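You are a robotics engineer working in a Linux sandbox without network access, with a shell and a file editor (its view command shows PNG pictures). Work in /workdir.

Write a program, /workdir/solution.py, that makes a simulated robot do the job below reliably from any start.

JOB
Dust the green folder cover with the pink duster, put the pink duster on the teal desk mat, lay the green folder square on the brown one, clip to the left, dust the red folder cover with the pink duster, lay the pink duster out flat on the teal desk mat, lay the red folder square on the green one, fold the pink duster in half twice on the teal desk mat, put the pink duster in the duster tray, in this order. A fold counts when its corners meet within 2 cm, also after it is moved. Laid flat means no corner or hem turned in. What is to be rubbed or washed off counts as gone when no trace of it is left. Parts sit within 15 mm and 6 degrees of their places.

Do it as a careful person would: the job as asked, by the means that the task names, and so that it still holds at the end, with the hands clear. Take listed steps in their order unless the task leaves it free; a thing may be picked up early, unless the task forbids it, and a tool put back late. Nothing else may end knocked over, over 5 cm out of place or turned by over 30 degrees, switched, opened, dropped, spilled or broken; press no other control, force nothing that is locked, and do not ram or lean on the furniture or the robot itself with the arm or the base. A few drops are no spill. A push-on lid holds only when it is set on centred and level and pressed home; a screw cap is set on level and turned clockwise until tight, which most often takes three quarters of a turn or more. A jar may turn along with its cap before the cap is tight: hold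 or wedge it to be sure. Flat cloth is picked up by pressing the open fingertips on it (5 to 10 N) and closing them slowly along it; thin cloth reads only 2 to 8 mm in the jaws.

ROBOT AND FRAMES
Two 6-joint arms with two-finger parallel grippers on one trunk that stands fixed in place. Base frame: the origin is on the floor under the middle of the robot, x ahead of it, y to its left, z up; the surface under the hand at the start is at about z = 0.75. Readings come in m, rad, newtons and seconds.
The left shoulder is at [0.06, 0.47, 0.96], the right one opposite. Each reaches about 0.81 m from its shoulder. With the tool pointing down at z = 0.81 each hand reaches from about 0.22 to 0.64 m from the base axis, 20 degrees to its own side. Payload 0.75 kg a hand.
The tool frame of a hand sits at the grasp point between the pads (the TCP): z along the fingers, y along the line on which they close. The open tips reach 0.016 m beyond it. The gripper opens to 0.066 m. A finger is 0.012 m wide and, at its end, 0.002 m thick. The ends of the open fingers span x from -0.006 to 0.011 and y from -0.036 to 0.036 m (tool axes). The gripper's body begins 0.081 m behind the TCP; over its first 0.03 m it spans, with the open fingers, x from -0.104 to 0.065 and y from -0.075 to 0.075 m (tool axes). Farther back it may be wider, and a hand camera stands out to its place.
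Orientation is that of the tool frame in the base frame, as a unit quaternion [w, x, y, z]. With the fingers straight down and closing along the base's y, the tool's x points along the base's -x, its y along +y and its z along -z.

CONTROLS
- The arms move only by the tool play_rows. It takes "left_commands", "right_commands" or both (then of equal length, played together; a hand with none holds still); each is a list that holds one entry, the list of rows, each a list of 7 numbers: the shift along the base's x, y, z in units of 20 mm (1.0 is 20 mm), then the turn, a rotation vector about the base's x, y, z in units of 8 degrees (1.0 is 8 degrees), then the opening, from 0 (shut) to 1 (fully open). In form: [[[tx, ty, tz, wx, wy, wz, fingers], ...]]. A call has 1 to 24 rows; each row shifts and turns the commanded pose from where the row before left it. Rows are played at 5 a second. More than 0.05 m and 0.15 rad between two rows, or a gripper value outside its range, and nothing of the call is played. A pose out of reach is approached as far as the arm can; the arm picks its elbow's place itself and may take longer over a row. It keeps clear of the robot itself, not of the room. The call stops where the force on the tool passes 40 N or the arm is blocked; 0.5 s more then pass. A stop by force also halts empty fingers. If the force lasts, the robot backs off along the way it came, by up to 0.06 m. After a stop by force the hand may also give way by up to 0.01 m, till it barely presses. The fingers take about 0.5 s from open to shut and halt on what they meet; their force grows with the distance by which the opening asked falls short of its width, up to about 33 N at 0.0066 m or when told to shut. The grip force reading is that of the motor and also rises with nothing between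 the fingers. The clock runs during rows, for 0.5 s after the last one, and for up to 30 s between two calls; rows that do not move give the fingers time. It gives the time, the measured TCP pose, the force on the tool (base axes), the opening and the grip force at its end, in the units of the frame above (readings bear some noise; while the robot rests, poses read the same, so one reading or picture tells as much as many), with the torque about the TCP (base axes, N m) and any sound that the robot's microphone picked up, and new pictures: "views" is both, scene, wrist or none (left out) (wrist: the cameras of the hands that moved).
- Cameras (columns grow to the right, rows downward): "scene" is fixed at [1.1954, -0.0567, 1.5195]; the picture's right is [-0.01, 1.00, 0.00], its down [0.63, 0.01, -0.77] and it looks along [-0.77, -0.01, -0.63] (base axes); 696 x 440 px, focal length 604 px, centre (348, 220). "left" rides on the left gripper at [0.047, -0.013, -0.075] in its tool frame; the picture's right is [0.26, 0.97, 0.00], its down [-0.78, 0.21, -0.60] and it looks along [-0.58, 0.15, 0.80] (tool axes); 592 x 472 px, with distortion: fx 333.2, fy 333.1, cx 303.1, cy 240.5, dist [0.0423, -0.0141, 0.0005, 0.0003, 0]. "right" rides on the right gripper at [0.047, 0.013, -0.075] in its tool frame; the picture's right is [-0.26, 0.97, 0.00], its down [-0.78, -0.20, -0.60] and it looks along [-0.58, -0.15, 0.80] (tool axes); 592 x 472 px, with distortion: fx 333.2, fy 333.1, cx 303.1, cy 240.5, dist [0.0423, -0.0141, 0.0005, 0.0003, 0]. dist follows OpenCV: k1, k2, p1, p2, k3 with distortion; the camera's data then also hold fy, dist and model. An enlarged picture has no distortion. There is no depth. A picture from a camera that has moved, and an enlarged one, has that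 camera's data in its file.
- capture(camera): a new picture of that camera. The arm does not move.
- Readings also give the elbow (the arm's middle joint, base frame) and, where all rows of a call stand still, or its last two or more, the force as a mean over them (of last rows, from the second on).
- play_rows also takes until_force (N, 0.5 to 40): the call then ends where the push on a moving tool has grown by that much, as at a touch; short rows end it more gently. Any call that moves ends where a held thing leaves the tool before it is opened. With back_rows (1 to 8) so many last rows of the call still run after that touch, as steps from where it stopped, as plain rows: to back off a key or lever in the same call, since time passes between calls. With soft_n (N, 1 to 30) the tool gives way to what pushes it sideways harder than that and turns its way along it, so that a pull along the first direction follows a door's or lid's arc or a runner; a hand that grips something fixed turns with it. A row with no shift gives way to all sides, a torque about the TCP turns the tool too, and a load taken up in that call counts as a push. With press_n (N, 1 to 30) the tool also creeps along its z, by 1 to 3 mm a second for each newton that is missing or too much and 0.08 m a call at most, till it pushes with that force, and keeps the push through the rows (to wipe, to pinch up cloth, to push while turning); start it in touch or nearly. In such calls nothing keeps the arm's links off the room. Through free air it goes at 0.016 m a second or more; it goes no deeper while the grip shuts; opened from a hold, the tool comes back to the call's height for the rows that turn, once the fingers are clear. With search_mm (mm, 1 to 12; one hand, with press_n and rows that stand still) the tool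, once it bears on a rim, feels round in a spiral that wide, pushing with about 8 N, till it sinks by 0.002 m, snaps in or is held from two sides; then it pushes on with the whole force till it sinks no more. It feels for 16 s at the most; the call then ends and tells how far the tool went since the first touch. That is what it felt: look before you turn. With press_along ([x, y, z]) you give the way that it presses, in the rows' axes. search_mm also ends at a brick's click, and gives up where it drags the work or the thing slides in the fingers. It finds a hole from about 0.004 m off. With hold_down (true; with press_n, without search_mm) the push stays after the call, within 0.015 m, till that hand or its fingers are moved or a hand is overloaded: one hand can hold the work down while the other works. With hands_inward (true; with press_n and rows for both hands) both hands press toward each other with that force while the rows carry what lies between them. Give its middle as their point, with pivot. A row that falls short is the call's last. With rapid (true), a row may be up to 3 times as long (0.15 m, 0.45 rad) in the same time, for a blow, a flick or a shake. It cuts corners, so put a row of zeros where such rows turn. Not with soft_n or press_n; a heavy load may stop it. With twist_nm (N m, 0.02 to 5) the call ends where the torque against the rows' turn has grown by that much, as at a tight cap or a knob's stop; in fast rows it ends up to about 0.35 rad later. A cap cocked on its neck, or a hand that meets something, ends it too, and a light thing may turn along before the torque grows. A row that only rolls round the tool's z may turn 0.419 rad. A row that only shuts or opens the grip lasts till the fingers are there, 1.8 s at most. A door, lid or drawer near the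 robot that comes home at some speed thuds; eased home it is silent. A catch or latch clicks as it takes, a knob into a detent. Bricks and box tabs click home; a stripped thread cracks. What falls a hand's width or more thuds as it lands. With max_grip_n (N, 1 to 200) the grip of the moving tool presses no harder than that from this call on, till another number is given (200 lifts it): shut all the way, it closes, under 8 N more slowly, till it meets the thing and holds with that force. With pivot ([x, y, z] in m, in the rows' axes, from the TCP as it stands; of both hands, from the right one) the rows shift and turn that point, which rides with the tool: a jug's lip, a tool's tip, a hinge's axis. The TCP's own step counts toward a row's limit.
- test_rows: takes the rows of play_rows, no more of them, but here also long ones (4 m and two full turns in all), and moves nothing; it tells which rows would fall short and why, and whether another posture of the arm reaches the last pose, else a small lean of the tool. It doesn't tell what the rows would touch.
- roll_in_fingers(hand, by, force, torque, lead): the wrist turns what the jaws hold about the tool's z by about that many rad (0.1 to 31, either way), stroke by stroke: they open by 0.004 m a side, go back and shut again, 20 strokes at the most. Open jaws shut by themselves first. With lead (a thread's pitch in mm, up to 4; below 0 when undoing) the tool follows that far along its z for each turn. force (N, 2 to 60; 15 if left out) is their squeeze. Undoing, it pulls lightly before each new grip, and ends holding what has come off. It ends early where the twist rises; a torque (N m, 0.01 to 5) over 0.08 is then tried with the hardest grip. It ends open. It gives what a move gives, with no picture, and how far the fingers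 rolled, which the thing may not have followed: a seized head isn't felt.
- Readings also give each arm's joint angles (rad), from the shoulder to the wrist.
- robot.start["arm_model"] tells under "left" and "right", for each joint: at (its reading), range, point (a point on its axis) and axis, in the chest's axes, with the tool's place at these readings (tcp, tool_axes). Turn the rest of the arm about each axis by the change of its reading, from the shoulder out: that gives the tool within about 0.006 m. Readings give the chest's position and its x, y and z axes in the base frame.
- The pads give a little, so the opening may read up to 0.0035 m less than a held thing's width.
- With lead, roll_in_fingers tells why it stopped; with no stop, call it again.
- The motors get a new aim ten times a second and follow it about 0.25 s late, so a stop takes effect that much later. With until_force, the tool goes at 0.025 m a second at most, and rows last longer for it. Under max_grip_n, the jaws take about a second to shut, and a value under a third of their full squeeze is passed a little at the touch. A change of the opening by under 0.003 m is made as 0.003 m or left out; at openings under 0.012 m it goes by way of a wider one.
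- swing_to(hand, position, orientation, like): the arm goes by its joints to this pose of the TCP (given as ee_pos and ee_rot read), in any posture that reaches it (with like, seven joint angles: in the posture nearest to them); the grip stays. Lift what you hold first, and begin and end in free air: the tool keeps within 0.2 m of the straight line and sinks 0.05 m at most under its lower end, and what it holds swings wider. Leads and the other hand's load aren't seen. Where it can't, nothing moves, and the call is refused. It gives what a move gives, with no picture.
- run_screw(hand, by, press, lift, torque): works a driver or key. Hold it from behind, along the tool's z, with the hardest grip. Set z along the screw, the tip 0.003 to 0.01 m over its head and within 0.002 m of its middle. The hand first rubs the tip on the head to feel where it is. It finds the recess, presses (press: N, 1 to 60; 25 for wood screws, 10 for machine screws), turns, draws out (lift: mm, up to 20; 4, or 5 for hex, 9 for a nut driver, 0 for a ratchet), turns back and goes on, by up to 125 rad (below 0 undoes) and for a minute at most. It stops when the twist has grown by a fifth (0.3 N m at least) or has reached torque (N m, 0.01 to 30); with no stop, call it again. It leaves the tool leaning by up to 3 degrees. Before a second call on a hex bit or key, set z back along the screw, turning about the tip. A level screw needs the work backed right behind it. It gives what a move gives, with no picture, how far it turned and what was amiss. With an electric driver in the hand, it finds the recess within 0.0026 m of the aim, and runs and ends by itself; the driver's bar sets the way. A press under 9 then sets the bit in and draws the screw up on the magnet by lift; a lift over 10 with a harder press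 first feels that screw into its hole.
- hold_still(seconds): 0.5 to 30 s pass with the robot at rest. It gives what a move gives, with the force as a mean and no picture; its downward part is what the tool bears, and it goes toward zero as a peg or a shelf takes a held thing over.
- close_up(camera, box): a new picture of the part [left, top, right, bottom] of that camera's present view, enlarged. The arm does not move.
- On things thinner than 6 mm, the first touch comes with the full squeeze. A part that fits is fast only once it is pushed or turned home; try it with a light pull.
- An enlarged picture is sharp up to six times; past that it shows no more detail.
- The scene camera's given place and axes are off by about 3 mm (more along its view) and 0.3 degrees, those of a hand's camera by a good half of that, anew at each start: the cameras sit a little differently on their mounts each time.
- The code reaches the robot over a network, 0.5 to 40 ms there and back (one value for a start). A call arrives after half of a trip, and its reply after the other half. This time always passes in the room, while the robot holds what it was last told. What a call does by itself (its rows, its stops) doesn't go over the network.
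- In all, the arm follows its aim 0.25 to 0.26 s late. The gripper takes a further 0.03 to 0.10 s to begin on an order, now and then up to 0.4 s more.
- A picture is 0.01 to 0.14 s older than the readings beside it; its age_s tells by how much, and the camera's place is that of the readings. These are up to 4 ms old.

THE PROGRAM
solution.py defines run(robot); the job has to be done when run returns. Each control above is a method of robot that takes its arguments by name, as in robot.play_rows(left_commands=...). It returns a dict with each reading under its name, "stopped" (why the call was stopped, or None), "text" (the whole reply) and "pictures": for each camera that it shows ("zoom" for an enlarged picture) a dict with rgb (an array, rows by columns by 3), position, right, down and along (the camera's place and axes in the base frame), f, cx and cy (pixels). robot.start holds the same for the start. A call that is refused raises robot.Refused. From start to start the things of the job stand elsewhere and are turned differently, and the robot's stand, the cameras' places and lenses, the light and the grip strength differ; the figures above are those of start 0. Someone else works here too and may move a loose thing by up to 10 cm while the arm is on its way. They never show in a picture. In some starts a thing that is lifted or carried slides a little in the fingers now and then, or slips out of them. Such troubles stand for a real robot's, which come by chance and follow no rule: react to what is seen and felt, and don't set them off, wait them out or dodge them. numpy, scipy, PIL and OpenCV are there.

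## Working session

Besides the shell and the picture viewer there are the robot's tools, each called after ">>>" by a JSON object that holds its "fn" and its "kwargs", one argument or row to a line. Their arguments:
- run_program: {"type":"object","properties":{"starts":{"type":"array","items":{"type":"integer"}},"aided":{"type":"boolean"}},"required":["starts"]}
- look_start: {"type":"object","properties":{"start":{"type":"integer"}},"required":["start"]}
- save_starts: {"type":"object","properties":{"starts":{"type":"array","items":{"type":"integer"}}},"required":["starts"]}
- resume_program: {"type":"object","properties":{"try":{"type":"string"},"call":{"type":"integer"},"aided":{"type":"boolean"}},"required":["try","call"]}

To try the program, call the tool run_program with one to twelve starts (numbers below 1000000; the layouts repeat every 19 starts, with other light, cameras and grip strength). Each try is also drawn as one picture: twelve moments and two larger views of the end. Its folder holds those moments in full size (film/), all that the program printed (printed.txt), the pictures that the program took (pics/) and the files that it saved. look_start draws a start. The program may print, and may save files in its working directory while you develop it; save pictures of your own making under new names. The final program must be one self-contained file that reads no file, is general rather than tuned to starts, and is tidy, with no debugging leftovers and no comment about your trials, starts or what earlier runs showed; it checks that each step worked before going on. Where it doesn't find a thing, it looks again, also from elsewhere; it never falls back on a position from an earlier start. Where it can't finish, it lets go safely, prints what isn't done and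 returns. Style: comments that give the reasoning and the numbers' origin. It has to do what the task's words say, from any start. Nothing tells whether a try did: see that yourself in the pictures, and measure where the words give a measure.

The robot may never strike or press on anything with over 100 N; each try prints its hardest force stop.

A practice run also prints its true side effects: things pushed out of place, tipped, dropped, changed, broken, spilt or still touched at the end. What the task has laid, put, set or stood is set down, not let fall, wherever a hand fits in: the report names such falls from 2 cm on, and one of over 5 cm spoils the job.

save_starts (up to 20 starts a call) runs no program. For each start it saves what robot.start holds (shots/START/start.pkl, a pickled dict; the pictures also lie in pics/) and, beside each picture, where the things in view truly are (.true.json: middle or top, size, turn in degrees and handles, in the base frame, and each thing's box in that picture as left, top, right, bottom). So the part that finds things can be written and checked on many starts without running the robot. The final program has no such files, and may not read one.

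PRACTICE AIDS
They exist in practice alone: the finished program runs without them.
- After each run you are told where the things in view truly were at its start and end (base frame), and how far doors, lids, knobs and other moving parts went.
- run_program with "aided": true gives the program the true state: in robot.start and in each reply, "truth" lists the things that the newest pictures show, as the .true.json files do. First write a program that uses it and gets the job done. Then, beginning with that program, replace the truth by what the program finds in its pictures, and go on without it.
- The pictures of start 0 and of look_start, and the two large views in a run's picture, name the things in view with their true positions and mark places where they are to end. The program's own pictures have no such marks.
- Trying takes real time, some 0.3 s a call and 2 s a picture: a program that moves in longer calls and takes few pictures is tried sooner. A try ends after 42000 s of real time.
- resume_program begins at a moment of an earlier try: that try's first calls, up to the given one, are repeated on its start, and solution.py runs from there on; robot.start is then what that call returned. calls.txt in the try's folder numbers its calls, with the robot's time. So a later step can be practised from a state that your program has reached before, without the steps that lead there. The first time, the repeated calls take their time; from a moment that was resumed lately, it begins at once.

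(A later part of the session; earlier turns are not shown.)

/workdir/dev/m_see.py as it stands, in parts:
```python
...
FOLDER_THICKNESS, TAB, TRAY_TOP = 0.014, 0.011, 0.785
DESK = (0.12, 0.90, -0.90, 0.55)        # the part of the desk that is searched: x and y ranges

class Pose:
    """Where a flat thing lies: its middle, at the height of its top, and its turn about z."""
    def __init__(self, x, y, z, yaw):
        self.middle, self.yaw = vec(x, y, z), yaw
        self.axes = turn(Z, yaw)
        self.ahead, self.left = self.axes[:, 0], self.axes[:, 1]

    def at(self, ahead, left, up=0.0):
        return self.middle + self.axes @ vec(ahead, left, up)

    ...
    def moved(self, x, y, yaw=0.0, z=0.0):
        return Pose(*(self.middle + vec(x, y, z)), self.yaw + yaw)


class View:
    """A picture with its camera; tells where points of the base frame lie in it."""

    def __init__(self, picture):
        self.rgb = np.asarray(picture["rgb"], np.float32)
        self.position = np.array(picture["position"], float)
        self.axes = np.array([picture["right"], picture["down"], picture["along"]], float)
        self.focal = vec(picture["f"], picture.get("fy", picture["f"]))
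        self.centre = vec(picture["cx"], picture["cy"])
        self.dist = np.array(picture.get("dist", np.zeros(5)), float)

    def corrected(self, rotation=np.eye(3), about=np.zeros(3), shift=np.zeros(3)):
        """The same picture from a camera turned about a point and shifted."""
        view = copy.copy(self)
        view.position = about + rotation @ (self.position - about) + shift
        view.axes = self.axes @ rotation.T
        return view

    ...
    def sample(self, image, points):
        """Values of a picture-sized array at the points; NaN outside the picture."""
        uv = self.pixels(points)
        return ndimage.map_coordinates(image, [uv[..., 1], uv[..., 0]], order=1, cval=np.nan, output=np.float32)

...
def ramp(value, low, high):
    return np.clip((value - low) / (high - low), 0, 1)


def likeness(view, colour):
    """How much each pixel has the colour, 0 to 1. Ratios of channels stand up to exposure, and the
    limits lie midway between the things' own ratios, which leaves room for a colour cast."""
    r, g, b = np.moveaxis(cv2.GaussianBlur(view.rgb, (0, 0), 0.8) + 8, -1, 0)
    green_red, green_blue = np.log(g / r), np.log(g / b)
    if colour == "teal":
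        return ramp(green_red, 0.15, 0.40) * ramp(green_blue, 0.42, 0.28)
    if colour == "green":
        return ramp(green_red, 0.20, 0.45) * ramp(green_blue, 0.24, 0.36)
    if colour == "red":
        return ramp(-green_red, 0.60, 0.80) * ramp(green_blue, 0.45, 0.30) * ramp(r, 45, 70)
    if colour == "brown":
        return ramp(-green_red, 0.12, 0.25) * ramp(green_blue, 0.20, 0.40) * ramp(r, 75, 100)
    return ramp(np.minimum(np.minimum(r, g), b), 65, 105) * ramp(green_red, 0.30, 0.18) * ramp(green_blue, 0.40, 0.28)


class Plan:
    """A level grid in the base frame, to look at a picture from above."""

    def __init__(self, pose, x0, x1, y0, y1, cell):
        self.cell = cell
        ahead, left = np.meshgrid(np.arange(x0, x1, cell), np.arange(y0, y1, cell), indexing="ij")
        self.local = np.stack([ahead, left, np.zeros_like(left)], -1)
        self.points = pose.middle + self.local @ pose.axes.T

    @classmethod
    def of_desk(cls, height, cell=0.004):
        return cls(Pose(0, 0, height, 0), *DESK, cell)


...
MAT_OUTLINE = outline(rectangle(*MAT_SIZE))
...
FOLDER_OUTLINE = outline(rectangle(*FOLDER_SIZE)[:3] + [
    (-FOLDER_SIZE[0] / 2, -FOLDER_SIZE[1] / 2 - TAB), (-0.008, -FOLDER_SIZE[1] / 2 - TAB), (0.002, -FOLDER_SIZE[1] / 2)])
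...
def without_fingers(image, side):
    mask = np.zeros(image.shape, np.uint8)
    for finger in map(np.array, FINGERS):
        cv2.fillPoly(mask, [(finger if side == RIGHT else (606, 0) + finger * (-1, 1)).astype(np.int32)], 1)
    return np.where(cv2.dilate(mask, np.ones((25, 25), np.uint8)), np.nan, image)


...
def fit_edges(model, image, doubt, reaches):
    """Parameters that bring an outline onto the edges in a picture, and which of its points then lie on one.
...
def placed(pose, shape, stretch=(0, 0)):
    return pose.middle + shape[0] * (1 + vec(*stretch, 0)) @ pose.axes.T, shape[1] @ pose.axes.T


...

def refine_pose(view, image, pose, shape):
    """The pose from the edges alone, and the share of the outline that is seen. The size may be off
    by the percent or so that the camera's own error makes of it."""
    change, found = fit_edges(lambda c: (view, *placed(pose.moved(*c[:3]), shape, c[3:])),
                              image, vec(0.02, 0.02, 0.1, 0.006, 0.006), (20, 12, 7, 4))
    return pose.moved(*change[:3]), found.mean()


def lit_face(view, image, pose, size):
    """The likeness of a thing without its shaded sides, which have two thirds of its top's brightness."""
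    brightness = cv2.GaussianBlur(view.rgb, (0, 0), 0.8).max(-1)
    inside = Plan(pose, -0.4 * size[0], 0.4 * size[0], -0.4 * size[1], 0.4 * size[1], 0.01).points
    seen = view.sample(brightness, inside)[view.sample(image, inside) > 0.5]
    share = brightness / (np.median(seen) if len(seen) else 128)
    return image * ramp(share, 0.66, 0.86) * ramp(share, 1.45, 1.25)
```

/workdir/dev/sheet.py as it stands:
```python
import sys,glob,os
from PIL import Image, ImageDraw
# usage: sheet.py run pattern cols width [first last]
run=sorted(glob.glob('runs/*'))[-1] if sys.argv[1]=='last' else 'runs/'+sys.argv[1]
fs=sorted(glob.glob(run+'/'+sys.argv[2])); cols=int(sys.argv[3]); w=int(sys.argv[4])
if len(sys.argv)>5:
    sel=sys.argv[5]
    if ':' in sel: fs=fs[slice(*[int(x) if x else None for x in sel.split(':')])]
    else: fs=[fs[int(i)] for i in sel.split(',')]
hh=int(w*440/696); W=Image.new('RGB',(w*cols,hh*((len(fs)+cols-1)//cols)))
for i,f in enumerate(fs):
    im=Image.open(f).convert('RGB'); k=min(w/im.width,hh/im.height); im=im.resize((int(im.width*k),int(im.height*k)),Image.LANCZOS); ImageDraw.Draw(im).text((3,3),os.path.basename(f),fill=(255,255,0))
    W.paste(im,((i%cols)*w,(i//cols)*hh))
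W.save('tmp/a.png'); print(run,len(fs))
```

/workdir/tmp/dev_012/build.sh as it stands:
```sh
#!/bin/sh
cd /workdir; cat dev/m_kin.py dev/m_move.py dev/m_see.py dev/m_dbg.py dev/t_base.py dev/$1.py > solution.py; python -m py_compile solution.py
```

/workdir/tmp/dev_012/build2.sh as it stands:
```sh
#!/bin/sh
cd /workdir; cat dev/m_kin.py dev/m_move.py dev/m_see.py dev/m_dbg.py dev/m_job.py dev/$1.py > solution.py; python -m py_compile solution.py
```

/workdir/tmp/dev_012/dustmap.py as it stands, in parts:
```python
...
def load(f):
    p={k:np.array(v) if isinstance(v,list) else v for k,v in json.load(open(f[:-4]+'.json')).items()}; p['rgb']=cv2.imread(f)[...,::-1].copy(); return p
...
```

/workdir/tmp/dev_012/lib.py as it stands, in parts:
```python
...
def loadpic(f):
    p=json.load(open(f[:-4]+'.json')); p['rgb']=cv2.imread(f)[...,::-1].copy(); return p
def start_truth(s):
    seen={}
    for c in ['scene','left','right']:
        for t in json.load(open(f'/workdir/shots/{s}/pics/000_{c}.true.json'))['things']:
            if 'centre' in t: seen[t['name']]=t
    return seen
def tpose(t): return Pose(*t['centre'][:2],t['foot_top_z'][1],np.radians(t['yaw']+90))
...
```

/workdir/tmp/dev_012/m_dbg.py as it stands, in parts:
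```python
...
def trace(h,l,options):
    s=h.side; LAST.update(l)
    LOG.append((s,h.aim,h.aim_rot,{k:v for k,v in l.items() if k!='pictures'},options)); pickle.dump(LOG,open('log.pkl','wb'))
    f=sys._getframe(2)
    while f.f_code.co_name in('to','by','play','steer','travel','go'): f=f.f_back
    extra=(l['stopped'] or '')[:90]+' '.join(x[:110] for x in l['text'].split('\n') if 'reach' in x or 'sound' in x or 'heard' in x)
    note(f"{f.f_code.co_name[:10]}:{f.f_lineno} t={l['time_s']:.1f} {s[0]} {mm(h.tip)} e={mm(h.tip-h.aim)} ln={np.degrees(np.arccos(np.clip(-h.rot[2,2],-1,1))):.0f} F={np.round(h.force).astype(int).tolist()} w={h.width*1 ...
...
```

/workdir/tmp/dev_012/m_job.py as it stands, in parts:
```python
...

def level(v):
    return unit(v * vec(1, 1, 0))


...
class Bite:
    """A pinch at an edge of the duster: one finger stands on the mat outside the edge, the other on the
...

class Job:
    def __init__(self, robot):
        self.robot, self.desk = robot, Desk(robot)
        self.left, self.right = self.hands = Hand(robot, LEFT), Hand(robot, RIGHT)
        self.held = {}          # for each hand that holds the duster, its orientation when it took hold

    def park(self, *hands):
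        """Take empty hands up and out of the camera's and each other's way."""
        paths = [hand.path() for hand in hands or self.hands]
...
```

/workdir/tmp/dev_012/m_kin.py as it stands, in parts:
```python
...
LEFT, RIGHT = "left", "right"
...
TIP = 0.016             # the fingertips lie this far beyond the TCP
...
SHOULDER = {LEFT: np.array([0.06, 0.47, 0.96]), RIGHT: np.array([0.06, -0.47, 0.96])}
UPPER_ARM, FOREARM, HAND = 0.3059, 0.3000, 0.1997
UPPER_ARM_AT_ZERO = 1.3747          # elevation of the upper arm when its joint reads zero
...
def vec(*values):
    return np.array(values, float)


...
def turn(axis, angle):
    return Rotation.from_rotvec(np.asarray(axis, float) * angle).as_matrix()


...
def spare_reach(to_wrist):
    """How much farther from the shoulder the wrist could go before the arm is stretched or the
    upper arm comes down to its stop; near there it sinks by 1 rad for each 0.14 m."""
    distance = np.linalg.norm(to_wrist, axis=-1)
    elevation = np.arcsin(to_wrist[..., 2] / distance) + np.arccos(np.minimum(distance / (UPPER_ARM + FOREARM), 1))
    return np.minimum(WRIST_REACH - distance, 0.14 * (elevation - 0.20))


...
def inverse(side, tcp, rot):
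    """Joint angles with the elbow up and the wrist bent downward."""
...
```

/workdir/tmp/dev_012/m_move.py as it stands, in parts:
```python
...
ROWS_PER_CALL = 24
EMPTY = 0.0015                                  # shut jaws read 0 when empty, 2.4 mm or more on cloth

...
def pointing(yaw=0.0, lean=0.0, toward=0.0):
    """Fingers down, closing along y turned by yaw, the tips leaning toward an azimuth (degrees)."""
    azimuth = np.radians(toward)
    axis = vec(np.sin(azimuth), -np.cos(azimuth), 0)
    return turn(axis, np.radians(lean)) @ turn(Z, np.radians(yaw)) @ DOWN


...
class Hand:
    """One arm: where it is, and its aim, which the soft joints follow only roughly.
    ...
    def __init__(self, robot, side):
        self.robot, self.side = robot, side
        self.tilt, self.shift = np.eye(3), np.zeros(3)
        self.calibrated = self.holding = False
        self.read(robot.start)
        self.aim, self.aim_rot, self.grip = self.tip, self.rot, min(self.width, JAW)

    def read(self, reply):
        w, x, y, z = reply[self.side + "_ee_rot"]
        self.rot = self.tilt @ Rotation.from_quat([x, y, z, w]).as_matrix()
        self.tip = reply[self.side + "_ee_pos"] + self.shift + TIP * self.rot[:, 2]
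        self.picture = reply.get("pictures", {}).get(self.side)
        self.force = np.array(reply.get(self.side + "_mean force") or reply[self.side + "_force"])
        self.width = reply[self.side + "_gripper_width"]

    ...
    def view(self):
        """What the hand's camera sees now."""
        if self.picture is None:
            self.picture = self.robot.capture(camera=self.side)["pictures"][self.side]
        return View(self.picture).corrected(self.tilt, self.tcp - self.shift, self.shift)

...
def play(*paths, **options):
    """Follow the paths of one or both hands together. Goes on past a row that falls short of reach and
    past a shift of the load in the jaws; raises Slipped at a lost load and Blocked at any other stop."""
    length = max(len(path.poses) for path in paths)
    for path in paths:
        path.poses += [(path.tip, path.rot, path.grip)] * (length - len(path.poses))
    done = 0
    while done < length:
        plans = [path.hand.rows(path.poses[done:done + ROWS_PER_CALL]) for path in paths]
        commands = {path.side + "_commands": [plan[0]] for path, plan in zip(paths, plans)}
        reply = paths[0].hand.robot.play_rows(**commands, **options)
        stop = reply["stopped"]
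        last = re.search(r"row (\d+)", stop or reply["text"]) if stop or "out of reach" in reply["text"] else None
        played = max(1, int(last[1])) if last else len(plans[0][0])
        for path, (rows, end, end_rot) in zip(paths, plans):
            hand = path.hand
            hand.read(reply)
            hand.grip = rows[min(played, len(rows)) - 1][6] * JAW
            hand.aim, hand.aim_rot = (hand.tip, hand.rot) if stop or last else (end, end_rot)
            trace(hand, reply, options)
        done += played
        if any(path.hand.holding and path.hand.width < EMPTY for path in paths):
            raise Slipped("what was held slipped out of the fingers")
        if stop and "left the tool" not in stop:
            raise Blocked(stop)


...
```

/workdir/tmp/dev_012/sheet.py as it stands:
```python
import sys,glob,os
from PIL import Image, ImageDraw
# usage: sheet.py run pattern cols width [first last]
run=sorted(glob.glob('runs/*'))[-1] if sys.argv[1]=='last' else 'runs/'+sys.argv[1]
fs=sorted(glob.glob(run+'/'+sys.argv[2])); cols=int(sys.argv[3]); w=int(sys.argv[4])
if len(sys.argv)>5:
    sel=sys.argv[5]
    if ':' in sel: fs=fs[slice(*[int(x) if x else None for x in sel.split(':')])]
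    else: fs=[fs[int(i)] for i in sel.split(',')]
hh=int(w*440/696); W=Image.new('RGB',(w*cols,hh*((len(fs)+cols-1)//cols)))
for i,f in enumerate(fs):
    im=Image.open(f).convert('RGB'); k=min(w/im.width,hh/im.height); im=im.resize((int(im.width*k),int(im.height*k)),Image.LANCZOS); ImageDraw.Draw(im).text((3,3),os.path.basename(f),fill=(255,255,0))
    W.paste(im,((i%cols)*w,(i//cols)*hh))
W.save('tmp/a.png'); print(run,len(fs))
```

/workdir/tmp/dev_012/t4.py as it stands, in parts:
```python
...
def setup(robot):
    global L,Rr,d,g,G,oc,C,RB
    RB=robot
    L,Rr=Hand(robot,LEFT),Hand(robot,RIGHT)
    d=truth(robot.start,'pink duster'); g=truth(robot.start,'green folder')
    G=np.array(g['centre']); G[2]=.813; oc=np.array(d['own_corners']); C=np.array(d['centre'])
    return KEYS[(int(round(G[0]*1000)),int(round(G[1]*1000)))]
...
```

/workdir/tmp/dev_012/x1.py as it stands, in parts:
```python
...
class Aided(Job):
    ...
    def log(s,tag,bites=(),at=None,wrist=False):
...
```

View /workdir/tmp/a.png

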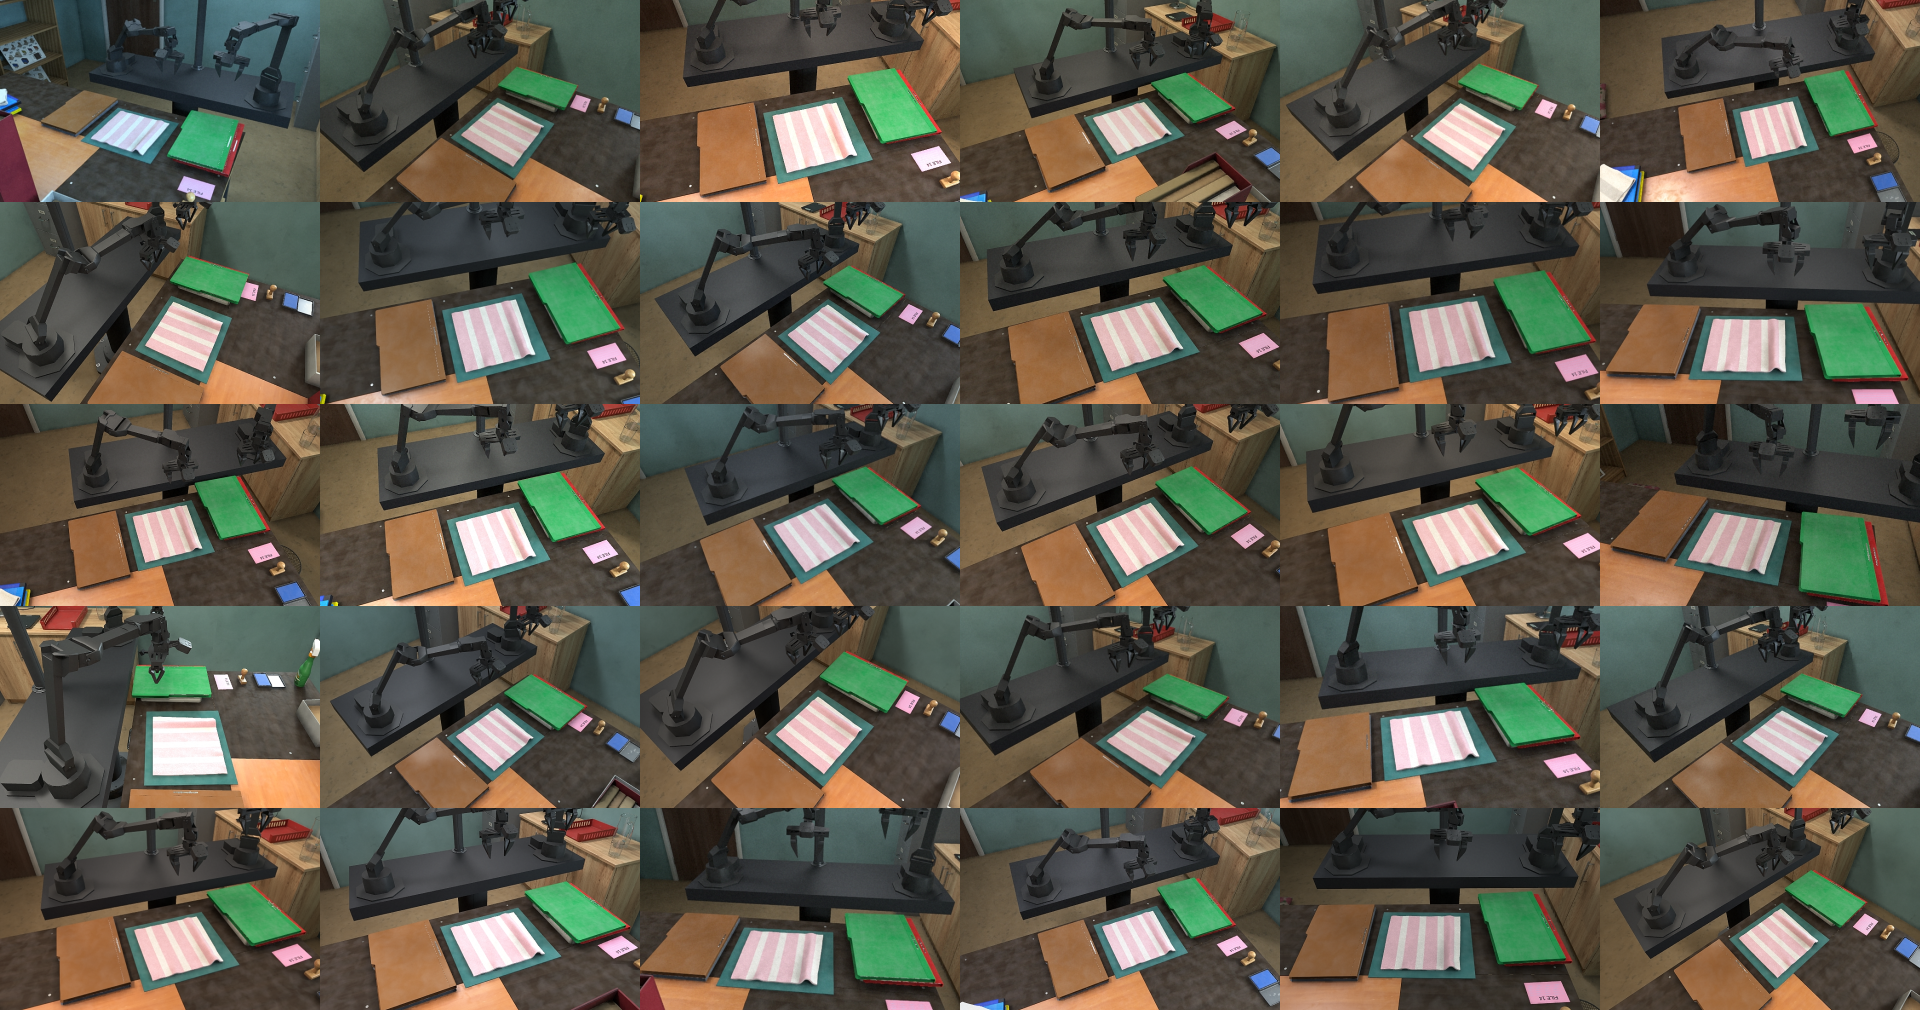

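```bash
cd /workdir && cat > tmp/q.py <<'E'
exec(open('/workdir/dev/lib.py').read())
S=list(range(19))+list(range(1000,1040))
np.set_printoptions(precision=2)
def links(side,tip,rot):
    q=inverse(side,tip-TIP*rot[:,2],rot); sh=SHOULDER[side]
    el=sh+UPPER_ARM*(turn(Z,q[0])@turn(Y,q[1]-UPPER_ARM_AT_ZERO))[:,0]; wr=tip-(TIP+HAND)*rot[:,2]
    P=[(a+(b-a)*t,r) for a,b,r in((sh,el,.04),(el,wr,.04),(wr,tip-.09*rot[:,2],.08),(tip-.09*rot[:,2],tip,.04)) for t in np.linspace(0,1,6)]
    return P,q
parks={'old':((.30,.40,1.02),45),'tuck':((.16,.20,1.02),90),'tuck2':((.19,.22,1.0),90),'tuck3':((.12,.20,1.02),90)}
for k,(p,yaw) in parks.items(): print(k,links(RIGHT,vec(p[0],-p[1],p[2]),pointing(yaw))[1])
out=[]
for s in S:
    d=pickle.load(open(f'shots/{s}/start.pkl','rb')); v=View(d['pictures']['scene']); T=start_truth(s)
    m=tpose(T['teal desk mat']); g=tpose(T['green folder']); b=Pose(m.middle[0]-.005,m.middle[1]-.335,.778,0)
    def vis(P): return np.isfinite(v.sample(v.rgb[...,0],P)).mean()
    A=[Plan(m,-.165,.165,-.185,.185,.02).points.reshape(-1,3),Plan(g,-.18,.18,-.115,.115,.02).points.reshape(-1,3),Plan(b,-.18,.18,-.115,.115,.02).points.reshape(-1,3)]
    occ=[]
    for k,(p,yaw) in parks.items():
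        L=links(RIGHT,vec(p[0],-p[1],p[2]),pointing(yaw))[0]+links(LEFT,vec(*p),pointing(-yaw))[0]
        for a in A[:2]:
            u=a-v.position; u/=np.linalg.norm(u,axis=1,keepdims=True)
            occ.append(np.any([np.linalg.norm(np.cross(u,c-v.position),axis=1)<r for c,r in L],0).mean())
    out.append([s,*v.position,*[vis(a) for a in A],*occ])
out=np.array(out); print(out[:,1:4].min(0),out[:,1:4].max(0))
print(out[(out[:,4:7].min(1)<.9)|(out[:,7:].max(1)>.02)])
E
python tmp/q.py
```

```text
old [ 0.28 -0.36  2.01 -0.    1.48 -0.5 ]
tuck [ 1.22 -0.23  1.9   0.    1.47 -0.35]
tuck2 [ 1.09 -0.24  1.98  0.    1.4  -0.48]
tuck3 [ 1.35 -0.27  1.94 -0.    1.47 -0.22]
[ 0.36 -0.88  1.4 ] [1.46 0.53 2.23]
[[   2.      0.85   -0.76    1.41    1.      1.      0.81    0.      0.      0.      0.      0.      0.      0.      0.  ]
 [  10.      0.75   -0.85    1.43    1.      1.      0.8     0.      0.      0.      0.      0.      0.      0.      0.  ]
 [  17.      0.93   -0.62    1.53    1.      1.      0.9     0.      0.      0.      0.      0.      0.      0.      0.  ]
 [1000.      0.81   -0.73    1.49    1.      1.      0.81    0.      0.      0.      0.      0.      0.      0.      0.  ]
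 [1003.      0.81   -0.72    1.53    1.      1.      0.81    0.      0.      0.      0.      0.      0.      0.      0.  ]
 [1005.      0.66   -0.68    1.63    1.      1.      0.62    0.      0.      0.      0.      0.      0.      0.      0.  ]
 [1007.      0.85   -0.62    1.58    1.      1.      0.87    0.      0.      0.      0.      0.      0.      0.      0.  ]
 [1017.      0.36   -0.87    1.53    1.      1.      0.25    0.11    0.57    0.      0.      0.      0.03    0.      0.  ]
 [1019.      0.76   -0.57    1.67    1.      1.      0.81    0.      0.      0.      0.      0.      0.      0.      0.  ]
 [1020.      0.95   -0.71    1.44    1.      1.      0.87    0.      0.      0.      0.      0.      0.      0.      0.  ]
 [1022.      0.85   -0.75    1.47    1.      1.      0.84    0.      0.      0.      0.      0.      0.      0.      0.  ]
 [1028.      0.85   -0.54    1.65    1.      1.      0.89    0.      0.      0.      0.      0.      0.      0.      0.  ]]
```

```bash
cd /workdir && cat > tmp/q.py <<'E'
exec(open('/workdir/dev/lib.py').read())
np.set_printoptions(precision=2)
for s in (3,9):
  for cam in ('right','zoom'):
    o=[]
    for f in sorted(glob.glob(f'runs/012_start{s}/pics/*_{cam}.png'))[:40:1 if cam=='right' else 4]:
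        v=View(loadpic(f)); m=likeness(v,'teal')>.95
        if m.sum()>3000: o.append(np.median(v.rgb[m],0).astype(int).tolist())
    print(s,cam,o)
rows=[]
for s in list(range(19))+list(range(1000,1040)):
    d=pickle.load(open(f'shots/{s}/start.pkl','rb')); v=View(d['pictures']['scene']); T=start_truth(s)
    m=tpose(T['teal desk mat']); b=Pose(m.middle[0]-.005,m.middle[1]-.335,.778,0)
    def med(P): return np.array([np.nanmedian(v.sample(v.rgb[...,c],P)) for c in range(3)])
    ring=m.middle+(MAT_OUTLINE[0]-.012*MAT_OUTLINE[1])@m.axes.T
    gain=vec(69,117,111)/med(ring)
    r=[med(Plan(b,-.1,.1,0,.08,.01).points)*gain, med(Plan(m,-.21,-.18,-.1,.1,.01).points)*gain]
    rows.append(r)
rows=np.array(rows)+8
for k,n in enumerate(['brown','desk']):
    r=rows[:,k]; a=np.c_[r[:,0],np.log(r[:,1]/r[:,0]),np.log(r[:,1]/r[:,2])]
    print(n,np.nanpercentile(a,[0,5,50,95,100],axis=0).T)
E
python tmp/q.py; python dev/sheet.py 012_start3 'pics/0[0-9][0-9]_right.png' 4 450
```

```text
3 right [[60, 97, 89], [65, 106, 98], [48, 78, 71], [48, 77, 71], [69, 113, 104], [66, 105, 94], [72, 120, 113], [63, 105, 97], [60, 98, 89], [64, 107, 100], [55, 90, 86], [65, 106, 99], [55, 89, 80]]
3 zoom [[77, 123, 111], [73, 118, 108], [80, 128, 116], [73, 114, 102], [80, 129, 116], [80, 129, 116], [77, 123, 111], [79, 127, 115], [77, 125, 113], [77, 125, 114]]
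9 right [[65, 107, 101], [63, 106, 100], [47, 79, 74], [58, 96, 91], [45, 73, 67], [61, 105, 101], [63, 109, 104], [48, 76, 71], [64, 107, 103], [53, 85, 82], [66, 111, 107], [52, 84, 80], [58, 99, 95], [53, 86, 83], [65, 111, 107], [48, 78, 73]]
9 zoom [[68, 110, 101], [65, 105, 98], [60, 97, 89], [66, 107, 100], [67, 108, 100], [53, 87, 83], [73, 117, 108], [69, 112, 104], [70, 113, 104], [70, 113, 105]]
brown [[145.87 152.01 157.75 172.76 174.43]
 [ -0.41  -0.38  -0.35  -0.3   -0.25]
 [  0.4    0.42   0.44   0.46   0.46]]
desk [[ 64.87  65.82  69.13  75.78 124.23]
 [ -0.19  -0.16  -0.13  -0.08  -0.05]
 [  0.13   0.14   0.16   0.18   0.21]]
runs/012_start3 4
```

View /workdir/tmp/a.png

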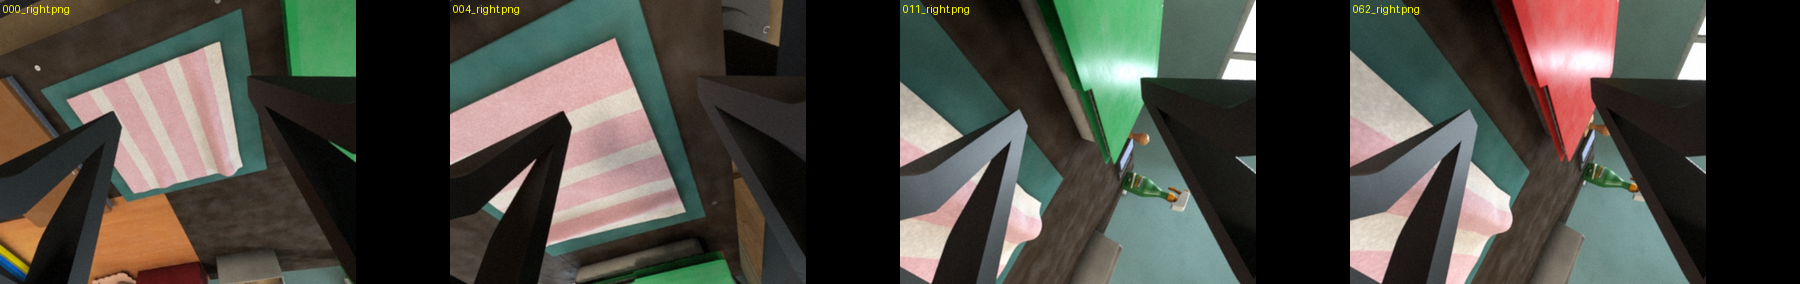

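```bash
cd /workdir && cat > tmp/q.py <<'E'
exec(open('/workdir/dev/lib.py').read())
src=open('dev/m_job.py').read(); exec(src[src.index('def level'):src.index('class Job')])
class R: pass
for s in range(19):
    d=pickle.load(open(f'shots/{s}/start.pkl','rb')); T=start_truth(s); R.start=d
    l,r=Hand(R,LEFT),Hand(R,RIGHT)
    m=tpose(T['teal desk mat']); g=tpose(T['green folder']); c=T['pink duster']
    ln=lambda b: round(np.degrees(np.arccos(-b.rot[2,2])))
    sh=np.clip(-.16-m.middle[1],-.03,.03)
    b1=Bite(l,m.at(-.135,.1285+sh),m.ahead,np.degrees(m.yaw)-90,.023,.009,9); b1r=Bite(r,m.at(-.135,-.1285+sh),m.ahead,np.degrees(m.yaw)+90,.023,.009,9)
    b2=Bite(r,m.at(-.145+.065,.1485+sh),-m.left,np.degrees(m.yaw),.033,.006,10)
    o=[]
    for sp in(.04,.08,.12,.16): o.append(ln(Bite(l,m.at(-.145+.065,sp),-m.left,np.degrees(m.yaw),.042,.008,16)))
    print(s,'mat',m.middle[:2]*1000,round(np.degrees(m.yaw)),'green',g.middle[:2]*1000,round(np.degrees(g.yaw)),'cloth',np.array(c['centre'][:2])*1000-m.middle[:2]*1000,'lean f1',ln(b1),ln(b1r),'f2',ln(b2),'spine',o)
E
python tmp/q.py; grep -E 'wipe|go' runs/012_start2/trace.txt | grep ' l \[' | head -14 | cut -c1-110;  grep -E 'wipe|go' runs/012_start8/trace.txt | grep ' l \[' | head -9 | cut -c1-110
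```

```text
0 mat [499. -87.] 0 green [444. 249.] -2 cloth [0. 0.] lean f1 9 9 f2 32 spine [18, 16, 16, 16]
1 mat [489. -88.] -1 green [444. 271.] 4 cloth [ 0. -1.] lean f1 9 9 f2 31 spine [17, 16, 16, 16]
2 mat [480. -85.] 0 green [463. 272.] 1 cloth [0. 0.] lean f1 9 9 f2 29 spine [16, 16, 16, 16]
3 mat [ 441. -138.] 2 green [436. 216.] 5 cloth [0. 0.] lean f1 9 9 f2 10 spine [28, 16, 16, 16]
4 mat [ 430. -185.] 0 green [386. 151.] -2 cloth [0. 0.] lean f1 9 9 f2 10 spine [27, 27, 16, 16]
5 mat [ 470. -140.] 1 green [399. 188.] 0 cloth [0. 0.] lean f1 9 9 f2 10 spine [26, 17, 16, 16]
6 mat [ 458. -195.] 1 green [411. 171.] -1 cloth [0. 0.] lean f1 9 9 f2 10 spine [44, 29, 19, 16]
7 mat [480. -85.] 0 green [458. 252.] 1 cloth [0. 0.] lean f1 9 9 f2 29 spine [16, 16, 16, 16]
8 mat [497. -86.] 0 green [439. 227.] 4 cloth [0. 0.] lean f1 9 9 f2 32 spine [18, 16, 16, 16]
9 mat [ 449. -194.] 2 green [451. 164.] 5 cloth [0. 0.] lean f1 9 9 f2 10 spine [42, 28, 18, 16]
10 mat [ 444. -243.] 2 green [385. 102.] 1 cloth [ 0. -1.] lean f1 11 9 f2 10 spine [57, 43, 30, 19]
11 mat [480. -85.] 0 green [504. 257.] 0 cloth [0. 0.] lean f1 9 9 f2 29 spine [16, 16, 16, 16]
12 mat [484. -95.] -2 green [481. 257.] 2 cloth [0. 0.] lean f1 9 9 f2 29 spine [18, 16, 16, 16]
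13 mat [556. -89.] 2 green [499. 256.] 0 cloth [-1. -1.] lean f1 9 9 f2 20 spine [35, 20, 16, 16]
14 mat [ 430. -185.] 0 green [402. 167.] 0 cloth [0. 0.] lean f1 9 9 f2 10 spine [27, 27, 16, 16]
15 mat [ 480. -135.] 0 green [439. 226.] 2 cloth [0. 0.] lean f1 9 9 f2 12 spine [36, 17, 16, 16]
16 mat [479. -87.] 1 green [424. 273.] 1 cloth [ 0. -1.] lean f1 9 9 f2 25 spine [16, 16, 16, 16]
17 mat [502. -92.] -1 green [491. 262.] 0 cloth [0. 0.] lean f1 9 9 f2 33 spine [20, 16, 16, 16]
18 mat [511. -87.] 1 green [459. 271.] 3 cloth [ 0. -1.] lean f1 9 9 f2 33 spine [21, 16, 16, 16]
wipe:700 t=22.0 l [356 46 1081] e=[-1 -1 1] ln=9 F=[-9 13 -7] w=2.5 g=28 
wipe:701 t=26.0 l [478 289 842] e=[-9 0 4] ln=2 F=[-10 3 2] w=2.5 g=28 
wipe:703 t=27.1 l [501 288 825] e=[-6 -1 13] ln=1 F=[-12 4 10] w=3.4 g=28 
wipe:706 t=32.2 l [601 301 821] e=[-4 -3 9] ln=2 F=[-17 3 7] w=2.5 g=28 
wipe:706 t=37.1 l [601 239 821] e=[-5 -6 9] ln=1 F=[-4 0 6] w=2.5 g=29 
wipe:706 t=41.7 l [601 180 820] e=[-6 -6 7] ln=7 F=[-17 7 7] w=2.5 g=28 
wipe:708 t=43.3 l [600 188 892] e=[-8 2 -20] ln=10 F=[-2 0 -4] w=2.5 g=28 
wipe:709 t=45.4 l [413 20 1086] e=[-3 1 -1] ln=21 F=[-9 14 -8] w=2.2 g=28 
wipe:700 t=46.2 l [415 18 1069] e=[2 -2 -11] ln=20 F=[13 -16 6] w=2.2 g=28 
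wipe:701 t=50.3 l [479 290 841] e=[-9 1 3] ln=2 F=[-9 3 0] w=2.2 g=28 
wipe:703 t=51.4 l [501 289 822] e=[-7 -1 10] ln=2 F=[-11 3 9] w=2.2 g=28 
wipe:706 t=56.8 l [554 328 821] e=[-8 -5 8] ln=2 F=[-11 2 7] w=2.5 g=29 
wipe:706 t=57.7 l [599 329 821] e=[-5 -5 8] ln=2 F=[-16 2 7] w=2.5 g=28 
wipe:706 t=62.9 l [310 190 821] e=[-2 11 8] ln=1 F=[-5 8 7] w=2.5 g=29 
wipe:700 t=16.2 l [369 40 1079] e=[0 -1 -1] ln=14 F=[-10 14 -9] w=2.3 g=33 
wipe:701 t=20.2 l [458 258 840] e=[-8 0 2] ln=2 F=[-9 5 1] w=2.3 g=33 
wipe:703 t=21.5 l [480 255 820] e=[-6 -4 13] ln=1 F=[-11 4 14] w=3.9 g=33 
wipe:706 t=26.4 l [576 270 817] e=[-7 -8 10] ln=1 F=[-16 4 9] w=2.6 g=33 
wipe:706 t=30.9 l [579 210 817] e=[-7 -9 9] ln=2 F=[-17 7 8] w=2.6 g=33 
wipe:706 t=35.5 l [582 150 817] e=[-8 -9 9] ln=8 F=[-16 9 7] w=2.6 g=32 
wipe:708 t=36.8 l [583 160 885] e=[-7 1 -23] ln=10 F=[-2 1 -6] w=2.3 g=34 
wipe:709 t=38.8 l [433 21 1072] e=[-2 -3 -15] ln=24 F=[-2 5 -6] w=2.3 g=32 
wipe:700 t=39.6 l [435 20 1072] e=[2 -2 -8] ln=25 F=[9 -12 7] w=2.3 g=34 
```

```bash
cd /workdir && python - <<'E'
s=open('dev/m_see.py').read()
# balance
s=s.replace('''    def __init__(self, picture):
        self.rgb = np.asarray(picture["rgb"], np.float32)
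''','''    def __init__(self, picture, gain=1.0):
        self.rgb = np.float32(picture["rgb"] * np.asarray(gain))
''')
i=s.index('def likeness('); j=s.index('class Plan:')
s=s[:i]+'''def likeness(view, colour):
    """How much each pixel has the colour, 0 to 1. Ratios of channels stand up to exposure and shade;
    the limits lie midway between the ratios of the things that have to be told apart."""
    r, g, b = np.moveaxis(cv2.GaussianBlur(view.rgb, (0, 0), 0.8) + 8, -1, 0)
    green_red, green_blue = np.log(g / r), np.log(g / b)
    if colour == "teal":
        return ramp(green_red, 0.13, 0.36) * ramp(green_blue, 0.42, 0.28)
    if colour == "green":
        return ramp(green_red, 0.20, 0.45) * ramp(green_blue, 0.22, 0.34)
    if colour == "red":
        return ramp(-green_red, 0.55, 0.75) * ramp(green_blue, 0.45, 0.30) * ramp(r, 45, 70)
    if colour == "brown":
        return ramp(-green_red, 0.14, 0.24) * ramp(-green_red, 0.75, 0.60) * ramp(green_blue, 0.22, 0.34) * ramp(r, 70, 95)
    pale = ramp(np.minimum(r, b), 72, 108) * ramp(green_red, 0.30, 0.15) * ramp(green_blue, 0.34, 0.22)
    return pale * ramp(-green_red, 0.05, 0.11) * ramp(green_blue, 0.10, 0.04) if colour == "pink" else pale


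def colour_gain(view, mat):
    """Factors for red, green and blue that take out a camera's cast, from the rim of the mat."""
    rim = mat.middle + (MAT_OUTLINE[0] - 0.008 * MAT_OUTLINE[1]) @ mat.axes.T
    rim = rim[view.sample(likeness(view, "teal"), rim) > 0.8]
    if len(rim) < 10:
        return 1.0
    return MAT_COLOUR / [np.median(view.sample(view.rgb[..., channel], rim)) for channel in range(3)]


'''+s[j:]
s=s.replace('''DESK = (0.12''','''MAT_COLOUR = vec(69, 117, 111)          # in neutral light
DESK = (0.12''')
i=s.index('def refine_pose('); j=s.index('def lit_face(')
s=s[:i]+'''def refine_pose(view, image, pose, shape, tilt_doubt):
    """The pose from the edges alone, and the share of the outline that is seen. The size may be off by
    the percent that the camera's place makes of it, and the camera may be tilted by about tilt_doubt."""
    def model(change):
        return view.corrected(turn(vec(*change[5:], 0), 1), view.position), *placed(pose.moved(*change[:3]), shape, change[3:5])

    change, found = fit_edges(model, image, vec(0.03, 0.03, 0.1, 0.006, 0.006, tilt_doubt, tilt_doubt), (20, 12, 7, 4))
    return pose.moved(*change[:3]), found.mean()


'''+s[j:]
s+='''

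def find_hem(view, image, point, outward, reach, thickness):
    """How far outward of the point the cloth ends, along 16 mm of its edge, and how clearly (0 to 1).
    The point is at the height of the cloth's top; an edge that faces the camera shows its foot."""
    point = point - thickness * Z * ((view.position - point) @ outward > 0)
    steps = np.arange(-reach - 0.004, reach + 0.004, 0.0005)
    grid = point + steps[:, None, None] * outward + np.linspace(-0.008, 0.008, 9)[:, None] * np.cross(Z, outward)
    fall = np.nan_to_num(np.correlate(view.sample(image, grid).mean(1), np.repeat([1, -1], 8) / 8))
    best = fall.argmax()
    return steps[best + 8] - 0.00025, fall[best]


def find_corner(view, image, guess, first, second, thickness=0.006, reach=0.03):
    """The corner of the cloth whose edges face those two ways, or None if it is not near the guess."""
    corner, clarity = guess, []
    for outward, other, inset, within in ((first, second, reach + 0.005, reach), (second, first, 0.014, reach),
                                          (first, second, 0.014, 0.010), (second, first, 0.012, 0.006)):
        offset, fall = find_hem(view, image, corner - inset * other, outward, within, thickness)
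        corner = corner + offset * outward
        clarity.append(fall)
    return corner if min(clarity[2:]) > 0.35 else None
'''
open('dev/m_see.py','w').write(s)

s=open('dev/m_move.py').read()
s=s.replace("EMPTY = 0.0015                                  # shut jaws read 0 when empty, 2.4 mm or more on cloth","EMPTY = 0.0007                                  # shut jaws read up to 0.3 mm when empty, 1.2 mm or more on cloth")
s=s.replace("self.tilt, self.shift = np.eye(3), np.zeros(3)\n","self.tilt, self.shift, self.gain = np.eye(3), np.zeros(3), 1.0\n")
s=s.replace("return View(self.picture).corrected","return View(self.picture, self.gain).corrected")
s=s.replace("            trace(hand, reply, options)\n","            trace(hand, reply, options) #D\n")
open('dev/m_move.py','w').write(s)
E
cat > tmp/q.py <<'E'
exec(open('/workdir/dev/lib.py').read())
# vantage framing for the wrist cameras
for side,sg in((RIGHT,1),(LEFT,-1)):
    d=pickle.load(open('shots/0/start.pkl','rb')); p=d['pictures'][side]; q=d[side+'_ee_rot']; R0=Rotation.from_quat([*q[1:],q[0]]).as_matrix(); t0=np.array(d[side+'_ee_pos'])
    v0=View(p); free=np.isfinite(without_fingers(np.zeros((472,592)),side)).astype('f4')
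    best=[]
    for yaw in(0,45,90):
     for lean in(0,10,20):
      for h in(.30,.36):
       for dx in np.arange(-.26,.1,.02):
        for dy in np.arange(-.2,.2,.02):
            rot=pointing(sg*yaw,lean,0); F=Pose(.5,-sg*.45,.79,0); tip=F.middle+[dx,dy,h]
            v=v0.corrected(rot@R0.T,t0,tip-TIP*rot[:,2]-t0)
            P=F.middle+(FOLDER_OUTLINE[0]+.025*FOLDER_OUTLINE[1])
            best.append((np.nan_to_num(v.sample(free,P)).mean().round(2),yaw,lean,h,round(dx,2),round(dy,2),v.position.round(2).tolist(),spare_reach(tip-.216*rot[:,2]-SHOULDER[side]).round(3)))
    best.sort(key=lambda e:-e[0])
    for key in [(y,l,h) for y in(0,45,90) for l in(0,10,20) for h in (.30,.36)]:
        print(side,[b for b in best if b[1:4]==key][0])
    break
E
python tmp/q.py | sed 's/np.float..//g'
```

```text
right ((0.89), 0, 0, 0.3, (-0.26), (0.08), [0.19, -0.36, 1.18], (0.187))
right ((0.93), 0, 0, 0.36, (-0.22), (0.06), [0.23, -0.38, 1.24], (0.121))
right ((0.9), 0, 10, 0.3, (-0.26), (0.06), [0.18, -0.38, 1.17], (0.21))
right ((0.96), 0, 10, 0.36, (-0.26), (0.06), [0.18, -0.38, 1.23], (0.155))
right ((0.85), 0, 20, 0.3, (-0.26), (0.06), [0.16, -0.38, 1.16], (0.231))
right ((0.83), 0, 20, 0.36, (-0.26), (0.08), [0.16, -0.36, 1.22], (0.171))
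right ((0.82), 45, 0, 0.3, (-0.14), (-0.18), [0.32, -0.65, 1.18], (0.105))
right ((0.84), 45, 0, 0.36, (-0.14), (-0.18), [0.32, -0.65, 1.24], (0.06))
right ((0.82), 45, 10, 0.3, (-0.2), (-0.16), [0.24, -0.63, 1.17], (0.168))
right ((0.85), 45, 10, 0.36, (-0.22), (-0.16), [0.22, -0.63, 1.23], (0.126))
right ((0.84), 45, 20, 0.3, (-0.26), (-0.14), [0.17, -0.61, 1.16], (0.22))
right ((0.83), 45, 20, 0.36, (-0.26), (-0.18), [0.17, -0.65, 1.22], (0.153))
right ((0.82), 90, 0, 0.3, (-0.14), (-0.14), [0.35, -0.64, 1.18], (0.117))
right ((0.84), 90, 0, 0.36, (-0.14), (-0.14), [0.35, -0.64, 1.24], (0.071))
right ((0.84), 90, 10, 0.3, (-0.2), (-0.14), [0.27, -0.64, 1.18], (0.174))
right ((0.86), 90, 10, 0.36, (-0.22), (-0.12), [0.25, -0.62, 1.24], (0.137))
right ((0.87), 90, 20, 0.3, (-0.24), (-0.16), [0.22, -0.66, 1.17], (0.207))
right ((0.9), 90, 20, 0.36, (-0.26), (-0.14), [0.2, -0.64, 1.23], (0.166))
```

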